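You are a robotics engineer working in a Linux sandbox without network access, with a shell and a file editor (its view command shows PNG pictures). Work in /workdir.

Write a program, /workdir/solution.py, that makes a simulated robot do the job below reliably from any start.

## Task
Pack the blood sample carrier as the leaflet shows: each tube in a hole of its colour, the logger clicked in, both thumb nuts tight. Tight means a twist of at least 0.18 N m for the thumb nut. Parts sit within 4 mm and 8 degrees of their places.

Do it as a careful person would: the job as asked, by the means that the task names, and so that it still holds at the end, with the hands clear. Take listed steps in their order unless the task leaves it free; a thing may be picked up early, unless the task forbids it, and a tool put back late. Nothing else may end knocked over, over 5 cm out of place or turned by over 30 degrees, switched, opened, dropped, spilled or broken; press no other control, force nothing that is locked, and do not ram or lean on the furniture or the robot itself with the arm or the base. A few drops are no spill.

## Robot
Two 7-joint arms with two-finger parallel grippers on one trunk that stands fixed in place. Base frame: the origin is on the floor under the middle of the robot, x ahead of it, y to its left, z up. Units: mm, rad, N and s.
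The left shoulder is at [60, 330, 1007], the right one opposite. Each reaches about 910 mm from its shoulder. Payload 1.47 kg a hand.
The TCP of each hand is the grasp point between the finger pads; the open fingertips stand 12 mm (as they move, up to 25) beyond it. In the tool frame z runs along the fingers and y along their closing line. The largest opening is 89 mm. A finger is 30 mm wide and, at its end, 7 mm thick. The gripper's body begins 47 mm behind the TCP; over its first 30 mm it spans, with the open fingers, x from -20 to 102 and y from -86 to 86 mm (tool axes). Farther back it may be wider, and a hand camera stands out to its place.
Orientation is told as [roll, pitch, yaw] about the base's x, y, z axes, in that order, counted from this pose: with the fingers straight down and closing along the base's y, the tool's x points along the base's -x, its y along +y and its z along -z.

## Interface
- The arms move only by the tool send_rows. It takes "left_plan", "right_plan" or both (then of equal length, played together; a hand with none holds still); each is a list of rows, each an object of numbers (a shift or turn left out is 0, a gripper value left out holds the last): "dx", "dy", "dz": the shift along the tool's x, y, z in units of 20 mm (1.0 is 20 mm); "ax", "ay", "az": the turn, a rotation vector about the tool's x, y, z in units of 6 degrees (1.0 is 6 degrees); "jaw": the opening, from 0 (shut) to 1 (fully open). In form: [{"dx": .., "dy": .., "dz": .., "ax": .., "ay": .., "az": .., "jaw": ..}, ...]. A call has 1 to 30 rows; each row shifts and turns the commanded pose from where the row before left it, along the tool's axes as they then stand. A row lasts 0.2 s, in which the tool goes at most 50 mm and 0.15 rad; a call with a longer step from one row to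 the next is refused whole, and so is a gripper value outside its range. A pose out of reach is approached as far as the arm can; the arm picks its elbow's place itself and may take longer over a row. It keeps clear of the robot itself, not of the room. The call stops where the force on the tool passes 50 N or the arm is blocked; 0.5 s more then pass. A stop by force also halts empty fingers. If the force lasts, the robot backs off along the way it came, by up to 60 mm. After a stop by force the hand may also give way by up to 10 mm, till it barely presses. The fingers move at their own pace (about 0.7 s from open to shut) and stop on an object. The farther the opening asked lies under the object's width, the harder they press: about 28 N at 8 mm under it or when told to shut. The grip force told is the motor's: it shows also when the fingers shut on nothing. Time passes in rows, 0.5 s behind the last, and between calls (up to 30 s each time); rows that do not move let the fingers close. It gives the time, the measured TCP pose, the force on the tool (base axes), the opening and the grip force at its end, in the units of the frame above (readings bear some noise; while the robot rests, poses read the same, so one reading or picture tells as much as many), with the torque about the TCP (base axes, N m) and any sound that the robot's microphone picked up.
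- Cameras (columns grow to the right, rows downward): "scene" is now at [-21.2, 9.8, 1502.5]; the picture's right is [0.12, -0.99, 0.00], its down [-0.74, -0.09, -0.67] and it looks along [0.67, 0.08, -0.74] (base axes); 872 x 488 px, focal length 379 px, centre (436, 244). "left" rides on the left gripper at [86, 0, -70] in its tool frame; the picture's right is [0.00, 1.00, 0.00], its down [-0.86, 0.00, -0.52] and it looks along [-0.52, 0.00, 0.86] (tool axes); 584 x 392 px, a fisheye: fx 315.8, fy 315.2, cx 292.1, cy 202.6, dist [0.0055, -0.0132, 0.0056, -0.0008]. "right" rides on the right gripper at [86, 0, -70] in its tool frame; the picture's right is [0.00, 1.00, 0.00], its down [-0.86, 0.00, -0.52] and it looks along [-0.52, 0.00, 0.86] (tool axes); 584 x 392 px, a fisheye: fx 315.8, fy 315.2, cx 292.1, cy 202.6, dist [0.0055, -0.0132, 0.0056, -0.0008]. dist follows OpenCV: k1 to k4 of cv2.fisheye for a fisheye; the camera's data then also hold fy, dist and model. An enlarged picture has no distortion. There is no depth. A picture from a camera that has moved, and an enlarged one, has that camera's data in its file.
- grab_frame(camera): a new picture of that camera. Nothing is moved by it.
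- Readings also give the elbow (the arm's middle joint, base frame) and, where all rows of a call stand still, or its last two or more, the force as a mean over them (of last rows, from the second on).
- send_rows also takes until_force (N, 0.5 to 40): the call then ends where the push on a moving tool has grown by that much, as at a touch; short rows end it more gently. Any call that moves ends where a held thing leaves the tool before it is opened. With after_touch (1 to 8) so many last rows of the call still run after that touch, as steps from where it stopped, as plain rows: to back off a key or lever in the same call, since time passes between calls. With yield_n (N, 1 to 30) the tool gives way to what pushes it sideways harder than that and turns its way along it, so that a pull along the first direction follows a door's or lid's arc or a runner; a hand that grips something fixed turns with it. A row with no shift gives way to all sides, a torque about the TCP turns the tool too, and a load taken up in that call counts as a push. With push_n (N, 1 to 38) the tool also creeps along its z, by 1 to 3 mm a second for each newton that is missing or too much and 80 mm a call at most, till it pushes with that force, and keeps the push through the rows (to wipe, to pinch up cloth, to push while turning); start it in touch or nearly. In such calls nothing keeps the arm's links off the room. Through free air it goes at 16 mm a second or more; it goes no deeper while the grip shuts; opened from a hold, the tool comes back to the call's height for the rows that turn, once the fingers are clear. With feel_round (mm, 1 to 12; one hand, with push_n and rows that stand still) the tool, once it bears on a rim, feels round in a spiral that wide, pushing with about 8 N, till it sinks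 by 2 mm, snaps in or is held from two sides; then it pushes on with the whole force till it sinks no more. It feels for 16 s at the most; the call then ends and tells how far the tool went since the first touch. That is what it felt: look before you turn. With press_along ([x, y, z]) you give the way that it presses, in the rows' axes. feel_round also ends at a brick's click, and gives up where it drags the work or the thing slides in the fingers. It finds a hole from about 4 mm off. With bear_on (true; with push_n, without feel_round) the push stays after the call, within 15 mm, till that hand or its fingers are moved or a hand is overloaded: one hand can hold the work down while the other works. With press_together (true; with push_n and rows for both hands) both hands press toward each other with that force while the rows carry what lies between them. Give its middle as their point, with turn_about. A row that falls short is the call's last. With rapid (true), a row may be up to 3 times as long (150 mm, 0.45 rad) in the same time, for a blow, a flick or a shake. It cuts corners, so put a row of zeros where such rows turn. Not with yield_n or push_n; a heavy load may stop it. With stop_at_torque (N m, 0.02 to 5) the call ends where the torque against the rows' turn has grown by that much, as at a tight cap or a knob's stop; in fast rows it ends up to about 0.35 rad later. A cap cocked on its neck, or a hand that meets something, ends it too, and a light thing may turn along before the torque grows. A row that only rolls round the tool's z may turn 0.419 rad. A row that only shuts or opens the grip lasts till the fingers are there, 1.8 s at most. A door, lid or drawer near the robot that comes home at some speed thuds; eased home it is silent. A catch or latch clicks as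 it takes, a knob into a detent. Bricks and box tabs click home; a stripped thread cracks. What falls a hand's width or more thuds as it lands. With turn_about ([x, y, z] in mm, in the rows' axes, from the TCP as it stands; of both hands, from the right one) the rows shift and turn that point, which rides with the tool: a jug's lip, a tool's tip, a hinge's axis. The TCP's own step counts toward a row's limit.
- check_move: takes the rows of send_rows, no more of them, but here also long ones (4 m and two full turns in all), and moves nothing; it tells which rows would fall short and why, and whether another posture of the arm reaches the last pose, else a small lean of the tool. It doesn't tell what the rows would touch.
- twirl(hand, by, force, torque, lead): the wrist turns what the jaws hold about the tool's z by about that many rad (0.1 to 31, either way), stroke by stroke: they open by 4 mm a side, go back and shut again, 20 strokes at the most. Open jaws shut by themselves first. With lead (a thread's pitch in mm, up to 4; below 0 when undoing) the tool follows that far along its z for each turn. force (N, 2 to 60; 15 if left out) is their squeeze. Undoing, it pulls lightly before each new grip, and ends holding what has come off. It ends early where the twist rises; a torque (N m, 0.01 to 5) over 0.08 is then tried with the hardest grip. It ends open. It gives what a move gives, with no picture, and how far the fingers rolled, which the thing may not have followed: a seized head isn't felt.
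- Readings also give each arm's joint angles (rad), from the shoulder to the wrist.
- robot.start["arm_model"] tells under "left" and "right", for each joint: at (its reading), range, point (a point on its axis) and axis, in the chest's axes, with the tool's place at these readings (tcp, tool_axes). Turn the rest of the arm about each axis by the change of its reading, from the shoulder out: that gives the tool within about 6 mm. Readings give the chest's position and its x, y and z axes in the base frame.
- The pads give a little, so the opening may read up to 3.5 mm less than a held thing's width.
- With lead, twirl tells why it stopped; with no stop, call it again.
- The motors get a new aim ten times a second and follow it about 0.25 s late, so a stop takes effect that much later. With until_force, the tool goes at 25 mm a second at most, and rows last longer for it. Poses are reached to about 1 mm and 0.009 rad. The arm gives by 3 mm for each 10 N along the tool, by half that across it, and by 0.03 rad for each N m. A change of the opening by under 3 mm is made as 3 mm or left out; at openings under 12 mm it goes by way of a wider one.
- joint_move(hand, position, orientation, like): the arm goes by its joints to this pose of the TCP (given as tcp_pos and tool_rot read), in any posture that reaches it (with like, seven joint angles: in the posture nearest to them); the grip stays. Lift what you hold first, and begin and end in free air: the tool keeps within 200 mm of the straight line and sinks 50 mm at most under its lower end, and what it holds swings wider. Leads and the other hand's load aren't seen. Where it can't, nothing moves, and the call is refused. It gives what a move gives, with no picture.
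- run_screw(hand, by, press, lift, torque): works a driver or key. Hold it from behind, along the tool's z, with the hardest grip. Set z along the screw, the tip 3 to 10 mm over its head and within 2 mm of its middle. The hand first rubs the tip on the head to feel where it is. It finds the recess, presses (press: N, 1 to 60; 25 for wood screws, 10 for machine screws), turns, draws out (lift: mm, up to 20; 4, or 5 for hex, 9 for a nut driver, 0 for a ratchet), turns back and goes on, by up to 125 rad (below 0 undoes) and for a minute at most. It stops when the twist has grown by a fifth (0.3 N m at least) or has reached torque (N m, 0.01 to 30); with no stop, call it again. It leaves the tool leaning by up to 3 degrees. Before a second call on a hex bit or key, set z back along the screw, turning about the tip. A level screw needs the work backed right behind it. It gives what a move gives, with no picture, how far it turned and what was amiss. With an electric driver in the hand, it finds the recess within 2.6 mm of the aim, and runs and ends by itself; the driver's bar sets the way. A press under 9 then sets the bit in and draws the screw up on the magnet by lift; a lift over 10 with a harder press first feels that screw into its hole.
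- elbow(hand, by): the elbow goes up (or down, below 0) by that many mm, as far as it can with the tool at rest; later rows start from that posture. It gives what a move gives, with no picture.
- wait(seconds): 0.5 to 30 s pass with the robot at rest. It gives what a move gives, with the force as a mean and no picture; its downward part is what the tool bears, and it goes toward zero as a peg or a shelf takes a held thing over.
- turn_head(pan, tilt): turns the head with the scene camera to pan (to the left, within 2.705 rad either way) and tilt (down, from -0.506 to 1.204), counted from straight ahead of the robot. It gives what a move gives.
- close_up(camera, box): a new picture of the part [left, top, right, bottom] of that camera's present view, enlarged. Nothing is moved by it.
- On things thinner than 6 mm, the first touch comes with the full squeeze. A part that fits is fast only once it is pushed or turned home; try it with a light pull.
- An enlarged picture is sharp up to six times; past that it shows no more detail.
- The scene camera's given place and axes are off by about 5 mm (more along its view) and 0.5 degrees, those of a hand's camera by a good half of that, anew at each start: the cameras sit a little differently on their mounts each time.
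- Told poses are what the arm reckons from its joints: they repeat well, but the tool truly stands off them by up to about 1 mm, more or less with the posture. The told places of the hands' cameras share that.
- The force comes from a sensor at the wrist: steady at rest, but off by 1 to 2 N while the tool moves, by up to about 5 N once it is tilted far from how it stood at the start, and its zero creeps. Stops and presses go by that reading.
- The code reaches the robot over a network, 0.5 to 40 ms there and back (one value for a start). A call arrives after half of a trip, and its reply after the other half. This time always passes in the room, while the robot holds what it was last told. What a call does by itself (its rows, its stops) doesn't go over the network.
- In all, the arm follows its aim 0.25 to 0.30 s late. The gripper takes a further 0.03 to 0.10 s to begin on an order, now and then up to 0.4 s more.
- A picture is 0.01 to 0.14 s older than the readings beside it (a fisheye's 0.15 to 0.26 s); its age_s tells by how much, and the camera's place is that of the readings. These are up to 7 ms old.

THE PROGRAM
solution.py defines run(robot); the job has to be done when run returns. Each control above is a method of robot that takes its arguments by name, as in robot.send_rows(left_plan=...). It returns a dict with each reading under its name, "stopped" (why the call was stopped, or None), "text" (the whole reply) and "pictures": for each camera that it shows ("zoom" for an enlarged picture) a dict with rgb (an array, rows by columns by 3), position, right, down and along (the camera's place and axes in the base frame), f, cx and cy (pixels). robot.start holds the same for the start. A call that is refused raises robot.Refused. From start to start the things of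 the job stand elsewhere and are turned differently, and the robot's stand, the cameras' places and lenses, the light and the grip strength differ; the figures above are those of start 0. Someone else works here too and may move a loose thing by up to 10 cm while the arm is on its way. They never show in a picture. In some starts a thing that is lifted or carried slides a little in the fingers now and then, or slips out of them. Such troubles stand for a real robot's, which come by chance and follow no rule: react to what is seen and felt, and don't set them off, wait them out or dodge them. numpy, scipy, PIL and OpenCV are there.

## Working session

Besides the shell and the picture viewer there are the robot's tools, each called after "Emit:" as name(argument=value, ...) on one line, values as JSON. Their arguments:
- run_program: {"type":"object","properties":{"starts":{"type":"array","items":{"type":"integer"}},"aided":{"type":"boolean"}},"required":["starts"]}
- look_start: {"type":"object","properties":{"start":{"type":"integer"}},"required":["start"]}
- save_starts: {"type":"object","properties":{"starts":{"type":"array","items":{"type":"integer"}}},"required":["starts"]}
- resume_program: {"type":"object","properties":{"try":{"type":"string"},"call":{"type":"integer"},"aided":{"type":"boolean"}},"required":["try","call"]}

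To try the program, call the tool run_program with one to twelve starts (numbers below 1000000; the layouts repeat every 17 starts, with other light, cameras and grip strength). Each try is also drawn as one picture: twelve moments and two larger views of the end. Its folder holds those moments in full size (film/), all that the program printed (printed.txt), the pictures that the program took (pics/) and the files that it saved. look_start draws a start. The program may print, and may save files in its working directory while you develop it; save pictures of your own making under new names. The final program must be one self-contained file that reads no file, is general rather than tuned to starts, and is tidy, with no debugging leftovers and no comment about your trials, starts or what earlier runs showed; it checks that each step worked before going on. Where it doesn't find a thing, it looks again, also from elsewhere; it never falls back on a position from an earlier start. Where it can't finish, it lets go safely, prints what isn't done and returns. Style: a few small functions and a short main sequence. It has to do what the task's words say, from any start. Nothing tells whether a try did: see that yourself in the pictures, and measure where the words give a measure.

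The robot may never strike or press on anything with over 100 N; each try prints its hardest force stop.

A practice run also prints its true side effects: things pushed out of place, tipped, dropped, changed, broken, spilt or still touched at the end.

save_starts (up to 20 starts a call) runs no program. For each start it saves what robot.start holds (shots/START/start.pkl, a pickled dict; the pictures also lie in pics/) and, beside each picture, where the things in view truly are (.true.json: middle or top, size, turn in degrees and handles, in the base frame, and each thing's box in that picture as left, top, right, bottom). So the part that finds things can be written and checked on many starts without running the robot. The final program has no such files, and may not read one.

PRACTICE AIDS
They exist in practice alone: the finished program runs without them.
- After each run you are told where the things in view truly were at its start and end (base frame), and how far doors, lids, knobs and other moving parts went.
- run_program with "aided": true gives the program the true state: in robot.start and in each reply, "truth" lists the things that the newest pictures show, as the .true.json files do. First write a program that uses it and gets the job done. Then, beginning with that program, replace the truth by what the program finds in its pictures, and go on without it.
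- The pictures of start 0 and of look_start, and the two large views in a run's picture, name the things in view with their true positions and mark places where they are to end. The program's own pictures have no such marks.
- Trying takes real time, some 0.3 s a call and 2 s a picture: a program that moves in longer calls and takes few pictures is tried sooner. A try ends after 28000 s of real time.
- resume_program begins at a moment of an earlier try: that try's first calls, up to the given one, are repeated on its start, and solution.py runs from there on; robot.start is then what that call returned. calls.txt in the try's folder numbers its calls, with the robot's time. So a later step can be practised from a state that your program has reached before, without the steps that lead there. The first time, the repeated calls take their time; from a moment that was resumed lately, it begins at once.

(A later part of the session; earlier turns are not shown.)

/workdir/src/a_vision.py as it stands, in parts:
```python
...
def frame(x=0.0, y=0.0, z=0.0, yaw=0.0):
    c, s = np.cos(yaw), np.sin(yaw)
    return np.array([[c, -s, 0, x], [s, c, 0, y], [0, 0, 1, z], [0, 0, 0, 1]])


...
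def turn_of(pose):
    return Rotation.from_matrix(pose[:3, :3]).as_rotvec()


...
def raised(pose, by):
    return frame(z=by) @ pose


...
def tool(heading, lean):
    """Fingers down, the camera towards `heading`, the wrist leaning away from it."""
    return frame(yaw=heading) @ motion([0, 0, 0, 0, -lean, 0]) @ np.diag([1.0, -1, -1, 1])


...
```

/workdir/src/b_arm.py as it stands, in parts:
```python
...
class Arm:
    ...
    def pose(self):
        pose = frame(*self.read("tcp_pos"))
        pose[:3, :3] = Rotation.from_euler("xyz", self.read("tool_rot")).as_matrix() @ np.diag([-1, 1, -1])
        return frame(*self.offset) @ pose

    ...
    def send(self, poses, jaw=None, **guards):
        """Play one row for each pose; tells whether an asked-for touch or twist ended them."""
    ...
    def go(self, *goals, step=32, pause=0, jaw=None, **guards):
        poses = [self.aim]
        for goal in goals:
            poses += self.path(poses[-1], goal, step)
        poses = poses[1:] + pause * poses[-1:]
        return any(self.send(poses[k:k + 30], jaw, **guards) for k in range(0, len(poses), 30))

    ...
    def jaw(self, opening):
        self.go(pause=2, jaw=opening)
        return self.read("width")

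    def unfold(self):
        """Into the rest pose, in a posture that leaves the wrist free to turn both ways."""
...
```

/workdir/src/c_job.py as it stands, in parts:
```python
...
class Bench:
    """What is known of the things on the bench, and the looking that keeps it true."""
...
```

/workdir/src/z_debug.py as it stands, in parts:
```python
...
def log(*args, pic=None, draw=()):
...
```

```bash
cd /workdir; for r in 024_start36 024_start49; do echo == $r; grep -A70 "tighten" runs/$r/log.txt | cut -c1-230 | head -90; done
```

```text
== 024_start36
##### tighten a thumb nut 553 
stroke left 0.00 64.64 -118.71 
  nut 0.95 1.00 <601.4 53.1 857.0|-0.0 -0.0 32.7> <602.5 52.9 857.0|-0.0 -0.0 32.7> #71
  stroke False 0.51 [0.4 -0.8 -0.0] [-0.4, -0.8, 2.4] [1.2 -0.0 0.4] [3.4, -1.7, 0.4] 0.02 21.50 28.10 
  stroke False 1.02 [0.8 0.2 0.3] [0.3, -0.9, 0.4] [1.4 0.5 0.6] [0.3, -0.3, 0.3] 0.01 21.70 28.10 
  stroke False 1.53 [0.8 -0.8 1.0] [0.0, -0.7, 0.2] [1.1 0.2 1.0] [-0.2, -0.6, 0.1] 0.03 21.10 28.10 
  stroke False 2.04 [0.6 -0.2 1.4] [0.4, -0.8, 0.1] [0.9 0.2 1.4] [0.3, -0.8, 0.0] -0.00 21.90 27.70 
  stroke False 2.55 [0.7 -0.1 1.9] [-0.5, -0.6, 0.4] [1.1 0.3 2.1] [0.1, -1.0, 0.4] 0.01 16.50 27.40 
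  stroke False 3.05 [0.6 0.3 2.5] [0.2, -0.5, 0.4] [0.8 -0.2 2.7] [-0.1, -0.6, 0.2] 0.01 16.80 27.40 
  stroke False 3.56 [1.4 0.2 3.2] [-0.2, -0.7, 0.5] [0.9 0.1 3.3] [0.4, -0.8, 0.1] 0.03 16.00 27.40 
  stroke False 4.07 [0.7 -0.8 3.6] [0.2, -0.8, 0.4] [1.1 0.1 3.6] [-1.0, -0.3, 0.8] -0.01 16.00 27.40 
  stroke False 4.58 [0.7 0.0 4.3] [0.0, -0.8, 0.3] [1.1 0.5 4.1] [0.3, -0.8, 0.1] 0.04 21.30 27.70 
  stroke False 5.09 [0.9 0.1 4.9] [-0.4, -0.6, 0.3] [0.7 0.3 4.8] [-0.6, -0.1, 0.6] 0.03 21.70 27.70 
  stroke False 5.60 [0.8 0.3 5.2] [-0.1, -0.7, 0.4] [0.6 0.4 5.2] [0.0, -1.0, 0.6] -0.00 22.10 28.10 
   >> 901.40 ['stopped in row 22 (left hand): the torque grew by the amount asked; the commanded pose is now the measured one'] 
  stroke True 6.00 [0.6 0.6 5.7] [-0.1, -0.7, 0.6] [0.000 0.000 0.000] [-0.3, -0.3, 0.8] -0.05 21.20 28.10 
   >> 916.70 ['stopped in row 23 (left hand): the torque grew by the amount asked; the commanded pose is now the measured one'] 
  tight -0.06 31.66 [-0.7, 0.0, 0.4] 27.90 stopped in row 23 (left hand): the torque grew by the amount asked; the commanded pose is now the measured one 
##### tighten a thumb nut 617 
stroke left 30.00 29.21 -69.51 
  nut 0.83 1.00 <788.6 61.2 857.0|-0.0 -0.0 -27.3> <790.3 61.8 857.0|-0.0 -0.0 -27.3> #72
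  stroke False 0.27 [-0.5 0.1 0.8] [0.5, -1.2, 0.2] [0.6 1.6 0.4] [0.8, 1.5, 0.3] 0.02 16.40 27.40 
  stroke False 0.55 [0.7 0.8 1.7] [-0.2, -0.3, 0.0] [0.9 1.3 1.6] [-2.1, 0.7, 1.3] 0.01 21.90 28.10 
  stroke False 0.82 [1.8 -0.1 1.0] [-1.2, 1.3, 0.4] [1.2 0.4 2.0] [-3.2, 1.6, 0.9] 0.06 21.50 27.70 
  stroke False 1.10 [2.0 0.1 1.8] [-1.1, 1.5, 0.2] [1.6 -0.2 1.8] [-2.6, 0.8, 0.3] 0.03 16.30 27.40 
  stroke False 1.37 [3.0 -0.3 2.0] [-0.6, 1.5, 0.0] [2.2 -1.0 2.5] [-4.9, 0.8, 0.3] 0.04 20.80 27.70 
  stroke False 1.65 [3.8 -0.1 3.5] [-1.6, 1.6, 0.3] [2.3 -1.9 3.3] [-3.9, -0.6, 0.6] 0.00 21.90 27.70 
  stroke False 1.92 [4.7 -0.6 4.0] [-1.3, 1.6, 1.1] [2.9 -2.4 3.5] [-3.8, -0.5, 0.1] 0.03 16.90 27.40 
  stroke False 2.20 [5.6 -0.8 4.8] [-3.0, 3.0, 0.5] [3.3 -2.8 4.1] [-6.0, 0.1, 1.8] 0.03 22.00 27.70 
  stroke False 2.47 [6.2 -1.4 4.5] [-1.7, 2.3, -0.1] [3.7 -4.4 4.6] [-4.7, -1.8, 1.4] 0.03 15.90 27.40 
  stroke False 2.75 [6.6 -1.5 5.2] [-5.2, 3.4, 0.9] [4.5 -4.8 4.3] [-6.2, -0.9, 0.4] 0.04 16.10 27.40 
  stroke False 3.02 [8.0 -1.5 6.2] [-2.6, 3.5, 1.0] [4.3 -5.5 5.0] [-7.2, -1.8, 0.6] 0.01 22.00 28.10 
  stroke False 3.30 [8.4 -1.8 6.8] [-2.8, 3.7, 0.8] [5.0 -6.3 5.6] [-6.5, -2.9, 0.4] 0.05 16.50 27.40 
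  stroke False 3.57 [9.4 -2.1 7.0] [-3.8, 4.3, 1.0] [5.3 -7.1 6.5] [-6.2, -3.4, 0.7] 0.02 21.60 28.10 
  stroke False 3.85 [9.6 -2.2 6.3] [-5.7, 4.2, 1.2] [6.0 -7.2 6.5] [-7.2, -2.7, 0.5] 0.00 16.30 27.70 
  stroke False 4.12 [10.7 -2.1 7.3] [-3.5, 4.8, 0.8] [7.1 -8.7 7.2] [-6.7, -2.2, 0.4] 0.00 16.10 27.40 
  stroke False 4.40 [10.9 -2.7 8.7] [-6.2, 4.4, 1.8] [7.2 -7.9 7.4] [-7.4, -2.6, 0.9] 0.02 16.60 27.40 
  stroke False 4.67 [11.6 -2.9 7.8] [-6.1, 4.5, 1.6] [8.4 -8.3 8.6] [-7.0, -3.0, 0.5] -0.00 16.80 27.40 
  stroke False 4.95 [12.7 -3.2 8.4] [-6.2, 4.4, 1.0] [9.4 -8.4 7.8] [-7.6, -2.8, 0.2] 0.03 18.50 27.40 
  stroke False 5.22 [13.6 -3.2 9.1] [-5.2, 3.6, 0.6] [10.4 -8.1 8.6] [-7.1, -2.0, 0.4] 0.01 15.90 27.40 
  stroke False 5.50 [13.9 -4.1 10.0] [-6.1, 3.5, 3.7] [10.9 -6.4 12.8] [-9.0, -0.3, 6.1] -0.02 7.10 23.90 
  stroke False 5.77 [15.4 -3.6 10.1] [-2.2, 2.8, 0.0] [12.0 -7.8 9.2] [-4.2, -2.5, 0.3] -0.00 16.20 27.40 
TROUBLE the thumb nut is not in the grip 
##### tighten a thumb nut 716 
stroke left 30.00 29.21 -69.51 
  nut 0.28 1.00 <780.8 63.9 857.0|-0.0 -0.0 -27.3> <790.3 61.8 857.0|-0.0 -0.0 -27.3> #73
TROUBLE the thumb nut is not in the grip 
##### tighten a thumb nut 730 
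stroke left 30.00 29.21 -69.51 
  nut 0.28 1.00 <788.1 64.0 857.0|-0.0 -0.0 -27.3> <790.3 61.8 857.0|-0.0 -0.0 -27.3> #74
TROUBLE the thumb nut is not in the grip 
##### tighten a thumb nut 744 
stroke left 30.00 29.21 -69.51 
  nut 0.55 1.00 <799.6 57.3 857.0|-0.0 -0.0 -27.3> <790.3 61.8 857.0|-0.0 -0.0 -27.3> #75
  stroke False 0.28 [0.6 -0.4 1.1] [0.3, -1.1, 0.1] [0.2 0.1 5.2] [-5.7, 1.4, 5.3] 0.05 9.80 23.90 
   >> 1213.60 ['stopped in row 2 (left hand): the torque grew by the amount asked; the commanded pose is now the measured one'] 
  stroke True 0.28 [1.2 -0.9 1.8] [-1.4, 1.2, 0.3] [0.000 0.000 0.000] [-0.3, -0.1, 0.3] -0.01 16.30 27.40 
   >> 1217.80 ['stopped in row 2 (left hand): the torque grew by the amount asked; the commanded pose is now the measured one'] 
  stroke True 0.28 [-0.0 0.5 -0.5] [0.5, -2.9, 0.5] [0.000 0.000 0.000] [-0.7, -1.2, 0.0] 0.03 16.20 27.40 
   >> 1221.80 ['stopped in row 2 (left hand): the torque grew by the amount asked; the commanded pose is now the measured one'] 
  stroke True 0.28 [-0.5 -0.6 0.2] [-1.4, -0.6, 0.7] [0.000 0.000 0.000] [1.0, -1.6, 0.1] -0.02 16.30 27.40 
   >> 1226.60 ['stopped in row 2 (left hand): the torque grew by the amount asked; the commanded pose is now the measured one'] 
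  stroke True 0.30 [-0.3 -0.4 0.0] [0.4, -1.0, 0.0] [0.000 0.000 0.000] [-1.8, -1.0, 0.9] 0.05 17.50 27.40 
   >> 1231.60 ['stopped in row 3 (left hand): the torque grew by the amount asked; the commanded pose is now the measured one'] 
  stroke True 0.31 [0.4 -0.0 0.2] [-0.4, -1.2, 0.6] [0.000 0.000 0.000] [-0.7, -1.6, 0.5] 0.01 16.80 27.40 
   >> 1236.40 ['stopped in row 3 (left hand): the torque grew by the amount asked; the commanded pose is now the measured one'] 
  stroke True 0.34 [-0.2 -0.1 0.8] [-1.0, -0.5, 0.6] [0.000 0.000 0.000] [-2.4, -1.9, 0.6] 0.04 16.40 27.40 
   >> 1241.60 ['stopped in row 3 (left hand): the torque grew by the amount asked; the commanded pose is now the measured one'] 
  stroke True 0.36 [1.5 0.1 -0.4] [0.4, -1.2, 0.1] [0.000 0.000 0.000] [-0.5, -0.5, 0.3] 0.07 16.70 27.40 
   >> 1246.60 ['stopped in row 3 (left hand): the torque grew by the amount asked; the commanded pose is now the measured one'] 
  stroke True 0.37 [0.1 0.0 -0.1] [-1.0, -0.5, 0.2] [0.000 0.000 0.000] [-1.9, -1.3, 0.9] 0.07 16.00 27.40 
   >> 1251.40 ['stopped in row 3 (left hand): the torque grew by the amount asked; the commanded pose is now the measured one'] 
  stroke True 0.39 [0.4 1.2 -0.6] [-1.0, -1.0, 0.2] [0.000 0.000 0.000] [-0.1, -0.6, 0.3] 0.14 16.40 27.40 
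   >> 1256.10 ['stopped in row 3 (left hand): the torque grew by the amount asked; the commanded pose is now the measured one'] 
  stroke True 0.41 [0.3 -0.8 0.3] [-1.3, 1.6, 0.4] [0.000 0.000 0.000] [-0.6, 0.5, 0.7] 0.00 16.30 27.40 
   >> 1261.00 ['stopped in row 3 (left hand): the torque grew by the amount asked; the commanded pose is now the measured one'] 
  stroke True 0.43 [0.2 0.4 -0.5] [-1.2, -0.7, 0.5] [0.000 0.000 0.000] [-0.3, -0.3, 0.2] 0.02 16.60 27.40 
   >> 1267.40 ['stopped in row 7 (left hand): the torque grew by the amount asked; the commanded pose is now the measured one'] 
  stroke True 0.55 [-0.3 -0.4 0.2] [-4.2, -0.1, 0.9] [0.000 0.000 0.000] [-1.6, 0.3, 0.6] 0.01 15.60 27.40 
   >> 1273.30 ['stopped in row 3 (left hand): the torque grew by the amount asked; the commanded pose is now the measured one'] 
  stroke True 0.56 [1.6 0.6 0.3] [-3.3, 0.4, 0.1] [0.000 0.000 0.000] [0.0, -0.8, -0.1] 0.08 16.50 27.40 
   >> 1278.30 ['stopped in row 3 (left hand): the torque grew by the amount asked; the commanded pose is now the measured one'] 
  stroke True 0.59 [-0.0 0.0 -0.1] [-0.9, -0.6, 0.1] [0.000 0.000 0.000] [-1.7, -0.8, 0.6] 0.08 17.00 27.40 
   >> 1283.40 ['stopped in row 3 (left hand): the torque grew by the amount asked; the commanded pose is now the measured one'] 
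  stroke True 0.61 [1.0 0.4 -0.2] [-0.4, -0.9, 0.3] [0.000 0.000 0.000] [-1.2, -0.5, 0.4] 0.10 16.80 27.40 
   >> 1288.40 ['stopped in row 3 (left hand): the torque grew by the amount asked; the commanded pose is now the measured one'] 
  stroke True 0.64 [1.2 1.0 0.6] [-1.2, -0.8, 0.6] [0.000 0.000 0.000] [-3.1, -0.2, 1.8] 0.02 15.90 27.40 
   >> 1293.10 ['stopped in row 3 (left hand): the torque grew by the amount asked; the commanded pose is now the measured one'] 
  stroke True 0.66 [0.9 0.0 -0.2] [-0.1, -0.8, 0.0] [0.000 0.000 0.000] [-3.1, 0.0, 1.4] 0.02 15.80 27.40 
   >> 1298.30 ['stopped in row 3 (left hand): the torque grew by the amount asked; the commanded pose is now the measured one'] 
== 024_start49
##### tighten a thumb nut 578 
stroke left 20.00 19.00 -65.62 
  nut 0.95 1.00 <757.3 29.4 857.0|0.0 -0.0 -17.2> <758.4 29.1 857.0|0.0 -0.0 -17.2> #72
  stroke False 0.23 [1.2 -0.3 0.2] [-0.4, 0.0, -0.2] [1.6 1.0 1.2] [3.0, 0.6, -1.7] 0.04 16.30 27.40 
  stroke False 0.47 [0.4 0.5 0.1] [-0.3, 0.2, 2.3] [1.1 1.4 2.0] [3.9, 0.2, 0.6] 0.02 16.30 27.70 
  stroke False 0.70 [-0.8 1.8 0.5] [0.0, -2.8, 0.0] [-0.3 2.7 1.5] [3.8, 0.3, -1.7] 0.03 16.20 28.10 
  stroke False 0.94 [-1.8 2.0 1.0] [0.8, -2.5, -0.1] [-1.1 3.4 1.7] [2.2, 1.9, -1.8] 0.01 16.20 28.10 
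  stroke False 1.17 [-2.4 1.7 1.2] [-0.5, -2.7, 1.5] [-1.8 4.7 2.1] [3.3, 1.6, 0.7] 0.02 15.60 27.40 
  stroke False 1.41 [-3.1 3.4 1.7] [-0.2, -2.5, 1.2] [-2.3 4.5 2.6] [5.2, 0.2, -0.4] 0.02 16.20 27.40 
  stroke False 1.64 [-4.1 3.0 1.3] [0.0, -2.4, 0.9] [-3.1 5.6 2.8] [5.3, -0.6, -0.5] 0.03 16.80 27.70 
  stroke False 1.87 [-5.3 3.1 2.6] [0.9, -2.9, -0.6] [-4.2 5.9 3.0] [3.1, 2.2, -1.8] 0.02 16.40 27.70 
  stroke False 2.11 [-6.8 3.0 2.7] [0.9, -3.6, 0.3] [-5.3 6.6 3.3] [4.1, 2.0, -1.8] 0.01 16.00 28.10 
  stroke False 2.34 [-7.8 4.6 2.2] [1.4, -3.0, -0.2] [-6.3 7.0 3.2] [3.7, 2.5, -1.4] -0.03 16.30 28.10 
  stroke False 2.58 [-8.0 5.1 3.8] [3.7, -3.8, -0.1] [-7.8 7.1 3.8] [3.7, 1.8, -1.5] -0.03 15.80 27.40 
  stroke False 2.81 [-9.6 5.0 3.4] [0.7, -2.8, 0.2] [-8.7 7.1 3.7] [2.5, 2.2, -1.8] 0.00 16.00 27.40 
  stroke False 3.05 [-9.8 5.8 4.0] [2.5, -2.4, 0.3] [-8.9 7.4 4.3] [5.0, 0.9, -0.3] 0.02 16.70 27.70 
  stroke False 3.28 [-10.6 6.4 3.4] [1.7, -3.4, 0.1] [-10.5 8.6 3.6] [3.0, 1.8, -1.7] -0.01 16.50 28.10 
  stroke False 3.52 [-12.5 6.4 4.0] [0.9, -2.5, -0.3] [-11.1 8.5 4.6] [2.7, 2.3, -1.5] -0.00 16.60 28.10 
  stroke False 3.75 [-13.5 5.7 4.1] [0.0, -2.4, -0.2] [-11.9 9.3 4.3] [3.7, 2.4, -1.8] -0.01 16.10 27.70 
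  stroke False 3.99 [-14.0 7.5 4.8] [2.7, -2.4, -0.1] [-13.0 9.4 5.0] [4.0, 1.2, -0.1] -0.01 16.30 26.60 
  stroke False 4.22 [-15.8 7.6 5.0] [0.3, -2.9, 0.6] [-14.4 10.4 5.3] [1.7, 3.7, -1.6] -0.04 16.50 27.40 
  stroke False 4.45 [-17.0 8.2 5.0] [0.3, -2.8, 0.4] [-15.0 10.6 5.7] [4.7, 2.3, -1.6] -0.04 16.50 27.40 
  stroke False 4.69 [-17.1 8.6 5.7] [0.4, -3.0, 0.8] [-15.9 10.9 6.1] [4.2, 1.5, -0.4] -0.04 16.70 27.70 
  stroke False 4.92 [-18.6 8.2 5.6] [0.8, -3.5, 0.6] [-17.3 11.7 6.1] [4.6, 1.7, -1.7] -0.04 16.70 28.10 
  stroke False 5.16 [-19.6 8.8 4.7] [1.4, -3.3, -0.1] [-18.3 11.6 6.3] [3.0, 2.0, -1.7] -0.02 16.20 28.10 
  stroke False 5.39 [-20.3 9.7 6.6] [1.0, -2.7, -0.2] [-18.9 11.9 6.4] [2.5, 2.0, -1.8] -0.07 16.10 27.70 
  stroke False 5.63 [-21.1 10.1 6.0] [0.5, -3.1, 0.4] [-20.0 12.1 6.6] [3.3, 1.7, -1.7] -0.03 16.40 27.40 
  stroke False 5.86 [-22.1 10.0 6.0] [1.0, -3.0, -0.3] [-21.0 12.9 6.5] [3.0, 1.8, -1.6] -0.04 16.60 27.40 
   >> 980.50 ['stopped in row 7 (left hand): the torque grew by the amount asked; the commanded pose is now the measured one'] 
  stroke True 5.96 [-23.5 10.6 6.4] [0.9, -2.8, 0.0] [0.000 0.000 0.000] [-0.3, -1.0, -1.1] -0.02 16.50 26.60 
   >> 990.10 ['stopped in row 23 (left hand): the held thing left the tool; the commanded pose is now the measured one'] 
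TROUBLE stopped in row 23 (left hand): the held thing left the tool; the commanded pose is now the measured one 
##### tighten a thumb nut 700 
stroke left 20.00 19.00 -65.62 
  nut 0.27 1.00 <756.6 23.2 857.0|0.0 -0.0 -17.2> <758.4 29.1 857.0|0.0 -0.0 -17.2> #73
TROUBLE the thumb nut is not in the grip 
##### tighten a thumb nut 714 
stroke left 20.00 19.00 -65.62 
  nut 0.23 1.00 <755.9 23.4 857.0|0.0 -0.0 -17.2> <758.4 29.1 857.0|0.0 -0.0 -17.2> #74
TROUBLE the thumb nut is not in the grip 
##### tighten a thumb nut 728 
stroke left 20.00 19.00 -65.62 
  nut 0.20 1.00 <755.0 23.9 857.0|0.0 -0.0 -17.2> <758.4 29.1 857.0|0.0 -0.0 -17.2> #75
TROUBLE the thumb nut is not in the grip 
##### tighten a thumb nut 742 
stroke left 20.00 19.00 -65.62 
  nut 0.23 1.00 <754.5 23.9 857.0|0.0 -0.0 -17.2> <758.4 29.1 857.0|0.0 -0.0 -17.2> #76
TROUBLE the thumb nut is not in the grip 
real 640.92 cpu 13.75 
```

```bash
cd /workdir; cat src/a_vision.py; cat src/z_debug.py; cat resume.py; cat build.sh rep.sh
```

```text
"""Pack the blood sample carrier: rack, tubes, cool packs, logger, lid and thumb nuts.

Lengths are in mm, angles in rad, poses are 4 x 4 matrices in the base frame. Things are
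found in the hand cameras by their colour and then fitted by their edges.
"""
from contextlib import suppress
from dataclasses import dataclass, field
from itertools import product

import cv2
import numpy as np
from numpy.linalg import inv, norm
from scipy.ndimage import map_coordinates
from scipy.spatial import cKDTree
from scipy.spatial.transform import Rotation


# ---------------------------------------------------------------- geometry

def frame(x=0.0, y=0.0, z=0.0, yaw=0.0):
    c, s = np.cos(yaw), np.sin(yaw)
    return np.array([[c, -s, 0, x], [s, c, 0, y], [0, 0, 1, z], [0, 0, 0, 1]])


def motion(vector):
    """The pose given by a shift and a rotation vector."""
    pose = frame(*vector[:3])
    pose[:3, :3] = Rotation.from_rotvec(vector[3:6]).as_matrix()
    return pose


def turn_of(pose):
    return Rotation.from_matrix(pose[:3, :3]).as_rotvec()


def moved(pose, points):
    return points @ pose[:3, :3].T + pose[:3, 3]


def raised(pose, by):
    return frame(z=by) @ pose


def at_height(pose, z):
    return raised(pose, z - pose[2, 3])


def tool(heading, lean):
    """Fingers down, the camera towards `heading`, the wrist leaning away from it."""
    return frame(yaw=heading) @ motion([0, 0, 0, 0, -lean, 0]) @ np.diag([1.0, -1, -1, 1])


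def oblong(length, width, *levels, x=0.0, y=0.0, corner=0.0):
    """The outline of a rectangle with round corners, at each of these heights."""
    angles = np.linspace(0, np.pi / 2, 8 if corner else 1)
    return np.array([[x + i * (length / 2 - corner) + corner * np.cos(a + k * np.pi / 2),
                      y + j * (width / 2 - corner) + corner * np.sin(a + k * np.pi / 2), z]
                     for z in levels
                     for k, (i, j) in enumerate(((1, 1), (-1, 1), (-1, -1), (1, -1)))
                     for a in angles])


def disc(radius, *levels, x=0.0, y=0.0):
    return oblong(2 * radius, 2 * radius, *levels, x=x, y=y, corner=radius)


def block(length, width, low, high, radius):
    """The outline of a box whose upper edges are rounded."""
    return np.vstack([oblong(length, width, low, high - radius, corner=radius)]
                     + [oblong(length - 2 * inset, width - 2 * inset, high - sunk, corner=radius - inset + 0.01)
                        for inset, sunk in ((0.3 * radius, 0.3 * radius), (radius, 0))])


def along(line, spacing):
    """Points at about even steps along a line through these points."""
    run = np.r_[0, np.cumsum(norm(np.diff(line, axis=0), axis=1))]
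    steps = np.linspace(0, run[-1], int(run[-1] / spacing) + 2)
    return np.stack([np.interp(steps, run, column) for column in line.T], 1)


def surface(prism):
    """Points all over the sides and the top of a prism."""
    low, high = (along(np.vstack([ring, ring[:1]]), 5) for ring in np.split(prism, 2))
    sides = [low + (high - low) * t for t in np.linspace(0, 1, int(np.ptp(prism[:, 2]) / 7) + 2)]
    top = [high[::2] + (high.mean(0) - high[::2]) * t for t in (0.25, 0.5, 0.75)]
    return np.vstack(sides + top)


# ---------------------------------------------------------------- the things of the job

BENCH = 740.0                       # heights are reckoned so that each hand finds the bench here
BENCH_COLOUR = (150, 135, 112)      # pictures are white-balanced to this
COLOURS = {  # hue, half its range, saturation, brightness; RGB weights that make the colour stand out
    "blue": (220, 16, (0.35, 1), (35, 400), (-1, 0, 1)),
    "cyan": (168, 30, (0.18, 1), (45, 400), (-0.7, 1, -0.3)),
    "orange": (20, 10, (0.48, 1), (65, 400), (1, -0.6, -0.4)),
    "purple": (274, 22, (0.28, 1), (45, 400), (0, -1, 1)),
    "red": (358, 12, (0.42, 1), (60, 400), (1, -1, 0)),
    "yellow": (48, 10, (0.52, 1), (70, 400), (0.5, 0.5, -1)),
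    "green": (127, 26, (0.28, 1), (45, 400), (-1, 1, 0)),
    "white": (0, 180, (0, 0.15), (105, 400), (-0.3, 0, 1)),
    "dark": (0, 180, (0, 0.25), (0, 88), (-0.5, -0.5, 0)),
    "glass": (0, 180, (0, 0.2), (88, 400), (-1, 0, 0.5)),
}
HOLE_COLUMNS = {"purple": -48, "red": -16, "yellow": 16, "green": 48}
HOLE_ROWS = (14, -14)
POCKET, FLOOR, DECK, LEDGE = -22, 12, 32, 26
SLOT_ROW, PACK_SLOTS, POSTS, POST_TOP = 34, (-53, 53), (-94, 94), 126
THREAD_TOP, THREAD_TURNS, PITCH = 117, 6, 1.0
LEAFLET_WIDTH = 430


@dataclass(eq=False)
class Kind:
    name: str
    colour: str                 # the colour it is found by
    blob: np.ndarray            # the part of it that has this colour
    solids: list                # prisms that make it up
    outlines: list              # (points, colour inside) of the edges to fit
    turns: int = 1              # in how many turns about its axis it looks alike
    holds: list = field(default_factory=list)   # ways to grip it: heading, width, depth, shifts, play
    drops: tuple = (0,)         # from how high it may slide into its seat
    base: float = 0             # its height over the bench where it is stored

    def __post_init__(self):
        self.skin = np.vstack([surface(prism) for prism in self.solids])
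        self.height = self.skin[:, 2].max()


def tube_kind(colour):
    cap = np.vstack([disc(8, 66, 83), disc(7, 84)])
    return Kind(f"{colour} tube", colour, cap, [disc(8, 66, 84), disc(6.5, 2, 66)], [(cap, colour)],
                12, [(0, 16, 15, (0,), 5)], (0, 8, 17), 6)


CARRIER = Kind(
    "carrier", "blue", oblong(220, 120, 0, DECK),
    [oblong(220, 120, 0, DECK)] + [disc(r, low, high, x=x) for x in POSTS
                                   for r, low, high in ((6, DECK, 108), (3, 108, POST_TOP))],
    [(np.vstack([oblong(220, 120, LEDGE, corner=6), oblong(212, 112, DECK, corner=3)]), "blue"),
     (oblong(147.7, 57.6, DECK, y=POCKET), "dark"), (oblong(27.3, 17.3, DECK, y=SLOT_ROW), "dark")]
    + [(oblong(65.4, 21.3, DECK, x=x, y=SLOT_ROW), "dark") for x in PACK_SLOTS])
RACK = Kind(
    "rack", "white", oblong(146, 56, 42), [oblong(146, 56, 0, 42)],
    [(disc(12, 42, x=x, y=y), colour) for colour, x in HOLE_COLUMNS.items() for y in HOLE_ROWS],
    1, [(0, 56, 17, (0, -15, 15, -30, 30), 14)])
TUBES = {colour: tube_kind(colour) for colour in HOLE_COLUMNS}
STAND = Kind("tube stand", "dark", oblong(170, 80, 0, 36), [oblong(170, 80, 0, 36)], [], 2)
PACK_BODY = block(64, 20, 0.3, 80, 0.8)
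PACK = Kind("cool pack", "cyan", PACK_BODY, [oblong(64, 20, 0, 80), disc(6, 80, 88)], [(PACK_BODY, "cyan")],
            2, [(0, 20, 30, (0, -18, 18), 10), (np.pi / 2, 64, 20, (0, -5, 5), 8)], (0, 8, 14))
LOGGER_BODY = block(26, 16, 0.5, 84, 1.3)
LOGGER = Kind("logger", "orange", LOGGER_BODY, [oblong(26, 16, 0, 84)], [(LOGGER_BODY, "orange")],
              1, [(0, 16, 16, (0,), 8), (np.pi / 2, 26, 15, (0,), 8)], (0, 7, 13))
HANDLE = block(76, 14, 87, 113, 3)
LID = Kind("lid", "blue", HANDLE, [oblong(220, 120, 0, 87), oblong(76, 14, 87, 113)], [(HANDLE, "blue"), (block(220, 120, 0, 87, 1.5), "glass")],
           2, [(0, 14, 22, (0, -15, 15), 14), (np.pi / 2, 76, 21, (0,), 12)])
NUT = Kind("thumb nut", "dark", disc(14, 4, 18), [disc(14, 0, 18)], [(disc(13.9, 4.5, 18), "dark")],
           12, [(0, 28, 14, (0,), 8)])
STOCK = {CARRIER: 1, RACK: 1, LID: 1, LOGGER: 1, PACK: 2, NUT: 2, **dict.fromkeys(TUBES.values(), 2)}


@dataclass(eq=False)
class Thing:
    kind: Kind
    pose: np.ndarray
    score: float = 0.0
    seat: np.ndarray = None     # its pose on the carrier, once it is packed
    faced: bool = False         # whether its front has been told from its back

    def solids(self):
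        return [moved(self.pose, prism) for prism in self.kind.solids]

    def points(self):
        return moved(self.pose, self.kind.skin)


# ---------------------------------------------------------------- seeing

class Picture:
    def __init__(self, shot, balance, mount, offset, fingers):
        self.rgb = cv2.GaussianBlur(shot["rgb"].astype(np.float32) * np.float32(balance), (0, 0), 0.8)
        self.hsv = cv2.cvtColor(self.rgb, cv2.COLOR_RGB2HSV)
        self.focal, self.centre = shot["f"], np.array([shot["cx"], shot["cy"]]) - 0.5
        told = frame(*shot["position"])
        told[:3, :3] = Rotation.from_matrix(np.transpose([shot["right"], shot["down"], shot["along"]])).as_matrix()
        self.camera = frame(*offset) @ told @ mount
        self.fingers = self.cover(fingers) > 0
        self.channels = {}

    def pixels(self, points):
        seen = moved(inv(self.camera), points)
        return seen[:, :2] / np.maximum(seen[:, 2:], 10) * self.focal + self.centre

    def hull(self, points):
        return cv2.convexHull(np.float32(self.pixels(points)))

    def ground(self, pixels, z):
        """Where the rays through these pixels meet the height z."""
        rays = np.insert((pixels - self.centre) / self.focal, 2, 1, axis=-1) @ self.camera[:3, :3].T
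        return self.camera[:3, 3] + rays * (z - self.camera[2, 3]) / rays[..., 2:]

    def mask(self, colour):
        hue, spread, saturation, brightness, _ = COLOURS[colour]
        h, s, v = cv2.split(self.hsv)
        return ((abs((h - hue + 180) % 360 - 180) <= spread) & (s >= saturation[0]) & (s <= saturation[1])
                & (v >= brightness[0]) & (v <= brightness[1]) & ~self.fingers)

    def share(self, colour, points):
        """The share of these points that show in this colour."""
        return map_coordinates(np.float32(self.mask(colour)), self.pixels(points).T[::-1], order=0).mean()

    def blobs(self, colour, hidden=False, thinnest=1):
        mask = np.uint8(self.mask(colour) & ~np.bool_(hidden))
        for operation, size in ((cv2.MORPH_OPEN, thinnest), (cv2.MORPH_CLOSE, 5)):
            mask = cv2.morphologyEx(mask, operation, np.ones((size, size)))
        return [c for c in cv2.findContours(mask, cv2.RETR_LIST, cv2.CHAIN_APPROX_NONE)[0]
                if cv2.contourArea(c, True) < -60]

    def cover(self, solids):
        """For each pixel, the top of the highest of these solids that shows there."""
        tops = np.zeros(self.rgb.shape[:2], np.float32)
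        for solid in sorted(solids, key=lambda s: s[:, 2].max()):
            if moved(inv(self.camera), solid)[:, 2].min() > 10:
                cv2.fillConvexPoly(tops, np.int32(self.hull(solid)), float(solid[:, 2].max()))
        return cv2.dilate(tops, np.ones((5, 5)))

    def edges(self, pose, outline, colour, reach, cover):
        """Visible points of an outline, their normals, and the edge found within `reach` pixels of each."""
        if colour not in self.channels:
            self.channels[colour] = self.rgb @ np.float32(COLOURS[colour][4])
        corners = self.pixels(moved(pose, outline))
        ring = cv2.convexHull(np.float32(corners), returnPoints=False)[:, 0]
        ring = np.r_[ring, ring[0]]
        sides = np.diff(corners[ring], axis=0)
        run = np.r_[0, np.cumsum(norm(sides, axis=1))]
        steps = np.arange(1, min(run[-1], 8000), 4)
        points = np.stack([np.interp(steps, run, column) for column in outline[ring].T], 1)
        normals = (sides[:, ::-1] * (1, -1) / np.diff(run)[:, None])[np.searchsorted(run, steps) - 1]
        placed = moved(pose, points)
        pixels = self.pixels(placed)
        hidden = map_coordinates(cover + 1e4 * self.fingers, pixels.T[::-1], order=0, cval=1e4) > placed[:, 2] + 2
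        points, normals, pixels = points[~hidden], normals[~hidden], pixels[~hidden]
        offsets = np.arange(-reach - 2, reach + 2.1, 0.5)
        grid = pixels[:, None] + offsets[:, None] * normals[:, None]
        profile = map_coordinates(self.channels[colour], [grid[..., 1], grid[..., 0]], order=1, mode="nearest")
        slope, offsets = (profile[:, :-4] - profile[:, 4:]) / 2, offsets[3:-3]
        peaks = slope[:, 1:-1] * (slope[:, 1:-1] > np.maximum(np.maximum(slope[:, :-2], slope[:, 2:]), 1.5))
        best = np.argmax(peaks * np.exp(-0.5 * (offsets / reach) ** 2), axis=1)
        before, peak, after = (slope[np.arange(len(best)), best + k] for k in range(3))
        offset = offsets[best] + 0.25 * (before - after) / np.where(peaks.any(1), before - 2 * peak + after, np.nan)
        return points, normals, pixels + offset[:, None] * normals, len(steps)


ON_BENCH = (30, 30, 0.01, 1e-4, 1e-4, 0.3)      # how far a fit may shift and turn a thing


def fit(pictures, pose, outlines, slack=ON_BENCH, others=(), pivot=None, reaches=(10, 5, 3, 2)):
    """Fit a thing's pose to its edges; six more figures in `slack` also fit the camera on its mount.

    Gives the pose, the share of the visible outline that lies on an edge, the share of the
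    outline that is visible, and the camera's correction.
    """
    pivot = pose if pivot is None else pivot
    covers = [picture.cover(others) for picture in pictures]
    slack, size = np.array(slack), len(slack)

    def placed(x):
        return pivot @ motion(x) @ inv(pivot) @ pose

    def apparent(picture, x):
        return picture.camera @ inv(picture.camera @ motion(x[6:])) @ placed(x) if size > 6 else placed(x)

    def misfit(x):
        return np.concatenate([((p.pixels(moved(apparent(p, x), points)) - found) * normals).sum(1)
                               for p, (points, normals, found) in zip(pictures, seen)])

    x = np.zeros(size)
    for reach in reaches:
        edges = [[p.edges(apparent(p, x), *outline, reach, cover) for outline in outlines]
                 for p, cover in zip(pictures, covers)]
        seen = [[np.vstack([e[k] for e in found]) for k in range(3)] for found in edges]
        error = misfit(x)
        good = np.isfinite(error)
        slopes = np.stack([(misfit(x + step) - error)[good] / 1e-5 for step in 1e-5 * np.eye(size)], 1)
        step = np.zeros(size)
        for scale in np.geomspace(reach, max(0.4, reach / 5), 8):
            weighted = slopes.T / (1 + ((error[good] + slopes @ step) / scale) ** 2)
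            step = -np.linalg.solve(weighted @ slopes + np.diag(slack ** -2.0), weighted @ error[good] + x / slack ** 2)
        x = x + step
    support = np.sum(abs(misfit(x)) < 1.3) / max(len(error), 12)
    visible = len(error) / max(sum(e[3] for found in edges for e in found), 1)
    return placed(x), support, visible, motion(x[6:]) if size > 6 else None


def overlay(picture, blob, kind, pose):
    """Slide a thing over the bench till it covers the blob; gives their overlap and that pose."""
    def middle(hull):
        m = cv2.moments(hull)
        return picture.ground(np.array([m["m10"], m["m01"]]) / max(m["m00"], 1), centre[2])

    centre = moved(pose, kind.blob).mean(0)
    pose = frame(*(middle(blob) - centre)) @ pose
    pose = frame(*(middle(blob) - middle(picture.hull(moved(pose, kind.blob))))) @ pose
    hull = picture.hull(moved(pose, kind.blob))
    common = cv2.intersectConvexConvex(blob, hull)[0]
    return common / (cv2.contourArea(blob) + cv2.contourArea(hull) - common), pose


def spot(picture, kind, others=()):
    """All things of this kind that stand on the bench in the picture."""
    things = []
    for blob in picture.blobs(kind.colour):
        blob = cv2.convexHull(np.float32(blob))
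        yaws = np.arange(0, np.pi, np.pi / 18) if kind.turns <= 2 else [0]
        overlap, pose = max((overlay(picture, blob, kind, frame(z=BENCH + kind.base, yaw=yaw)) for yaw in yaws), key=lambda m: m[0])
        if overlap > 0.62:
            fits = [fit([picture], pose @ frame(yaw=yaw), kind.outlines, others=others)
                    for yaw in ((0, np.pi) if kind.turns == 1 else (0,))]
            pose, support, visible, _ = max(fits, key=lambda f: f[1])
            if support > 0.5 and visible > 0.5:
                things.append(Thing(kind, pose, overlap * support * visible))
    return things


# ---- development only
_N = [0]
def _fmt(a):
    if isinstance(a, np.ndarray) and a.shape == (4, 4):
        r = np.degrees(turn_of(a))
        return "<%.1f %.1f %.1f|%.1f %.1f %.1f>" % (*a[:3, 3], *r)
    if isinstance(a, np.ndarray): return "[" + " ".join(("%.3f" if abs(a).max() < .03 else "%.1f") % v for v in a) + "]"
    if isinstance(a, (float, np.floating)): return "%.2f" % a
    return str(a)
_LOG = open("log.txt", "w")
def log(*args, pic=None, draw=()):
    tag = ""
    if pic is not None:
        _N[0] += 1; tag = "#%d" % _N[0]
        im = np.ascontiguousarray(np.clip(pic.rgb[..., ::-1], 0, 255).astype(np.uint8))
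        for pose, kind in draw:
            for V, c in kind.outlines:
                cv2.polylines(im, [np.round(pic.hull(moved(pose, V)) * 16).astype(np.int32)], True, (0, 255, 255), 1, cv2.LINE_AA, 4)
        cv2.imwrite("o%03d.jpg" % _N[0], im)
        pickle.dump(dict(camera=pic.camera, focal=pic.focal, centre=pic.centre, draw=[(p, k.name) for p, k in draw], **pic.debug), open("o%03d.pkl" % _N[0], "wb"))
    print(*map(_fmt, args), tag, file=_LOG, flush=True)
_look = Arm.look
def _look2(self, box):
    p = _look(self, box); p.debug = dict(hand=self.pose(), width=self.read("width"), balance=self.balance, jpg=cv2.imencode(".png", np.clip(p.rgb[..., ::-1], 0, 255).astype(np.uint8))[1]); return p
Arm.look = _look2
_send = Arm.send
_SEEN = set()
def _send2(self, poses, jaw=None, **guards):
    try: return _send(self, poses, jaw, **guards)
    finally:
        o = self.reading
        ex = [l for l in o["text"].split("\n") if l.split(":")[0] not in self.robot.start and not any(k in l for k in ("mean force", "joints allow", "stops so far", "as much as was asked"))]
        if ex: log("   >>", o["t"], ex)
Arm.send = _send2

import pickle, time
class _Counting:
    def __init__(self, robot): self._r, self.calls, self.start, self.Refused = robot, 0, robot.start, robot.Refused
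    def __getstate__(self): return {}
    def __getattr__(self, name):
        if name.startswith("_"): raise AttributeError(name)
        def call(**kw):
            self.calls += 1
            return getattr(self._r, name)(**kw)
        return call
_run = run
def run(robot):
    t0 = time.time()
    _run(_Counting(robot))
    log("real", time.time() - t0, "cpu", time.process_time())

def dump(bench):
    n = bench.arms[0].robot.calls
    pickle.dump(dict(things=[(t.kind.name, t.pose, t.seat, t.faced) for t in bench.things], leaflet=bench.leaflet, extent=bench.extent,
                     arms=[(a.mount, a.offset, a.balance, a.aim, a.sounds) for a in bench.arms]), open("state%d.pkl" % n, "wb"))
    return n
def restore(robot, blob, calls):
    import base64
    d = pickle.loads(base64.b64decode(blob)); bench = Bench(robot); robot.calls = calls
    kinds = {k.name: k for k in [*STOCK, STAND]}
    bench.things = [Thing(kinds[k], p, seat=s, faced=f) for k, p, s, f in d["things"]]
    bench.carrier = [t for t in bench.things if t.kind is CARRIER][0]; bench.leaflet, bench.extent = d["leaflet"], d["extent"]
    for a, v in zip(bench.arms, d["arms"]): a.mount, a.offset, a.balance, a.aim, a.sounds = v; a.keep_off = bench.leaflet
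    return bench
# python3 resume.py RUN CALL FIRST_STEP [N_STEPS]
import sys,base64,os
run,call,first=sys.argv[1],int(sys.argv[2]),int(sys.argv[3]); n=int(sys.argv[4]) if sys.argv[4:] else 99
blob=base64.b64encode(open(f'runs/{run}/state{call}.pkl','rb').read())
open('src/y_test.py','w').write(f'''
def run(robot):
    bench = restore(_Counting(robot), {blob!r}, {call})
    for step in list(steps())[{first}:][:{n}]:
        if not attempt(bench, *step): break
    for arm in bench.arms: bench.park(arm)
''')
os.system('sh build.sh test')
cd /workdir; cat src/a_vision.py src/b_arm.py src/c_job.py > solution.py; [ "$1" = final ] || cat src/z_debug.py >> solution.py; [ "$1" = test ] && cat src/y_test.py >> solution.py; true
# brief report of a run's log
for d in "$@"; do echo "--- $d"; grep -h "TROUBLE\|detour\|face\|press\|>>\|real\|gone\|unfold\|^stroke\|tight\|^recover" runs/$d/log.txt | grep -v "^#####\|heard: snap" | cut -c1-${W:-170}; tail -3 runs/$d/printed.txt | grep -i "error"; done
```

```bash
cd /workdir; sed -n '585,592p' runs/024_start49/calls.txt | cut -c1-700; ls runs/024_start49 | head -20; cat src/y_test.py
```

```text
585 746.0 s close_up
586 747.0 s send_rows
587 747.9 s send_rows
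588 748.8 s send_rows
589 750.4 s send_rows
590 751.3 s send_rows
591 753.0 s send_rows
592 754.1 s send_rows
calls.txt
film
film.png
log.txt
o001.jpg
o001.pkl
o002.jpg
o002.pkl
o003.jpg
o003.pkl
o004.jpg
o004.pkl
o005.jpg
o005.pkl
o006.jpg
o006.pkl
o007.jpg
o007.pkl
o008.jpg
o008.pkl

def run(robot):
    bench = Bench(robot)
    L, R = bench.arms
    L.lift = 0.7; L.aim = L.pose()
    def show(tag):
        log(tag, L.pose(), L.aim, L.read("ft_force"), L.read("moment"), L.reading["t"], L.reading["stopped"], L.reading.get("heard"), np.array(L.read("joint angles")))
    hand = motion([772.4, 90.7, 864.0, *np.radians([175.0, -23.0, 23.0])])
    hand = frame(772.4, 90.7, 864) @ tool(np.radians(-15), np.radians(15))
    show("start"); log(hand)
    L.go(raised(hand, 12), step=15); show("above")
    L.go(raised(hand, -14), step=2, until_force=22); show("until")
    L.go(raised(hand, 3), step=15); show("above")
    for d in (0, -2, -4, -6, -8, -10):
        L.go(raised(hand, d), step=1, pause=2); show(d)
    L.go(raised(hand, 30), step=15)
```

```bash
cd /workdir; cat > src/y_test.py <<'EOF'

def run(robot):
    bench = Bench(robot)
    L, R = bench.arms
    L.unfold()
    L.go(frame(600, 300, 1000) @ tool(0, 0), pause=2)
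    def show(tag):
        log(tag, L.pose(), (L.pose() - L.aim)[:3, 3], turn_of(inv(L.aim) @ L.pose()), L.reading["t"])
    show("start")
    for d in (0.02, 0.06, 0.11, 0.25, 0.31):
        for k in range(3):
            a = L.aim
            L.send([raised(a, -d * (i + 1)) for i in range(30)])
            show(f"z{d}")
    L.aim = L.pose()
    grip = tool(0, 0.4) @ frame(z=-22)
    hs = np.linspace(0.7, -0.7, 13)
    ax = (600, 300, 950)
    L.go(frame(*ax, hs[0]) @ grip, pause=2); show("lean")
    for k in range(4):
        L.send([frame(*ax, h) @ grip for h in hs[1:]]); show("fwd")
        L.send([frame(*ax, h) @ grip for h in hs[-2::-1]]); show("back")
    for k in range(4):
        L.send([frame(*ax, h) @ grip for h in hs[1:]]); show("fwd")
        L.jaw(40); show("jaw")
        L.send([frame(*ax, h) @ grip for h in hs[-2::-1]]); show("back")
        L.jaw(22); show("jaw")
    for k in range(4):
        L.send([frame(*ax, h) @ grip for h in hs[1:]], stop_at_torque=0.5); show("fwd T")
        L.send([frame(*ax, h) @ grip for h in hs[-2::-1]]); show("back")
EOF
sh build.sh test
```

```text
(no output)
```

Emit:
run_program(starts=[0])

```text
start 0: the program ran to its end; ended at 189 s after 51 calls; force stops 0; side effects: none; picture: runs/025_start0/film.png
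truly, at the start (base frame, mm): sample carrier middle [732.0, 102.0, 803.0], turned -106.0 degrees; white tube rack middle [687.0, 485.0, 761.0], turned 174.0 degrees; carrier lid middle [676.0, -179.0, 796.0], turned -95.0 degrees; purple sample tube middle [694.0, 307.0, 788.0], turned -89.0 degrees; purple sample tube middle [732.0, 268.0, 788.0], turned -89.0 degrees; red sample tube middle [692.0, 387.0, 788.0], turned -39.0 degrees; red sample tube middle [731.0, 348.0, 788.0], turned -39.0 degrees; yellow sample tube middle [694.0, 267.0, 788.0], turned -114.0 degrees; yellow sample tube middle [730.0, 388.0, 788.0], turned -114.0 degrees; green sample tube middle [693.0, 347.0, 788.0], turned -64.0 degrees; green sample tube middle [732.0, 308.0, 788.0], turned -64.0 degrees; cool pack middle [790.0, -83.0, 784.0], turned -69.0 degrees; cool pack middle [561.0, -113.0, 784.0], turned 114.0 degrees; temperature logger middle [578.0, 92.0, 782.0], turned -103.0 degrees; thumb nut middle [541.0, -240.0, 749.0], turned 73.0 degrees; thumb nut middle [526.0, 134.0, 749.0], turned -121.0 degrees
truly, at the end (base frame, mm): sample carrier middle [732.0, 102.0, 803.0], turned -106.0 degrees; white tube rack middle [687.0, 485.0, 761.0], turned 174.0 degrees; carrier lid middle [676.0, -179.0, 796.0], turned -95.0 degrees; purple sample tube middle [694.0, 307.0, 788.0], turned -89.0 degrees; purple sample tube middle [732.0, 268.0, 788.0], turned -89.0 degrees; red sample tube middle [692.0, 387.0, 788.0], turned -39.0 degrees; red sample tube middle [731.0, 348.0, 788.0], turned -39.0 degrees; yellow sample tube middle [694.0, 267.0, 788.0], turned -114.0 degrees; yellow sample tube middle [730.0, 388.0, 788.0], turned -114.0 degrees; green sample tube middle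 [693.0, 347.0, 788.0], turned -64.0 degrees; green sample tube middle [732.0, 308.0, 788.0], turned -64.0 degrees; cool pack middle [790.0, -83.0, 784.0], turned -69.0 degrees; cool pack middle [561.0, -113.0, 784.0], turned 114.0 degrees; temperature logger middle [578.0, 92.0, 782.0], turned -103.0 degrees; thumb nut middle [541.0, -240.0, 749.0], turned 73.0 degrees; thumb nut middle [526.0, 134.0, 749.0], turned -121.0 degrees
```

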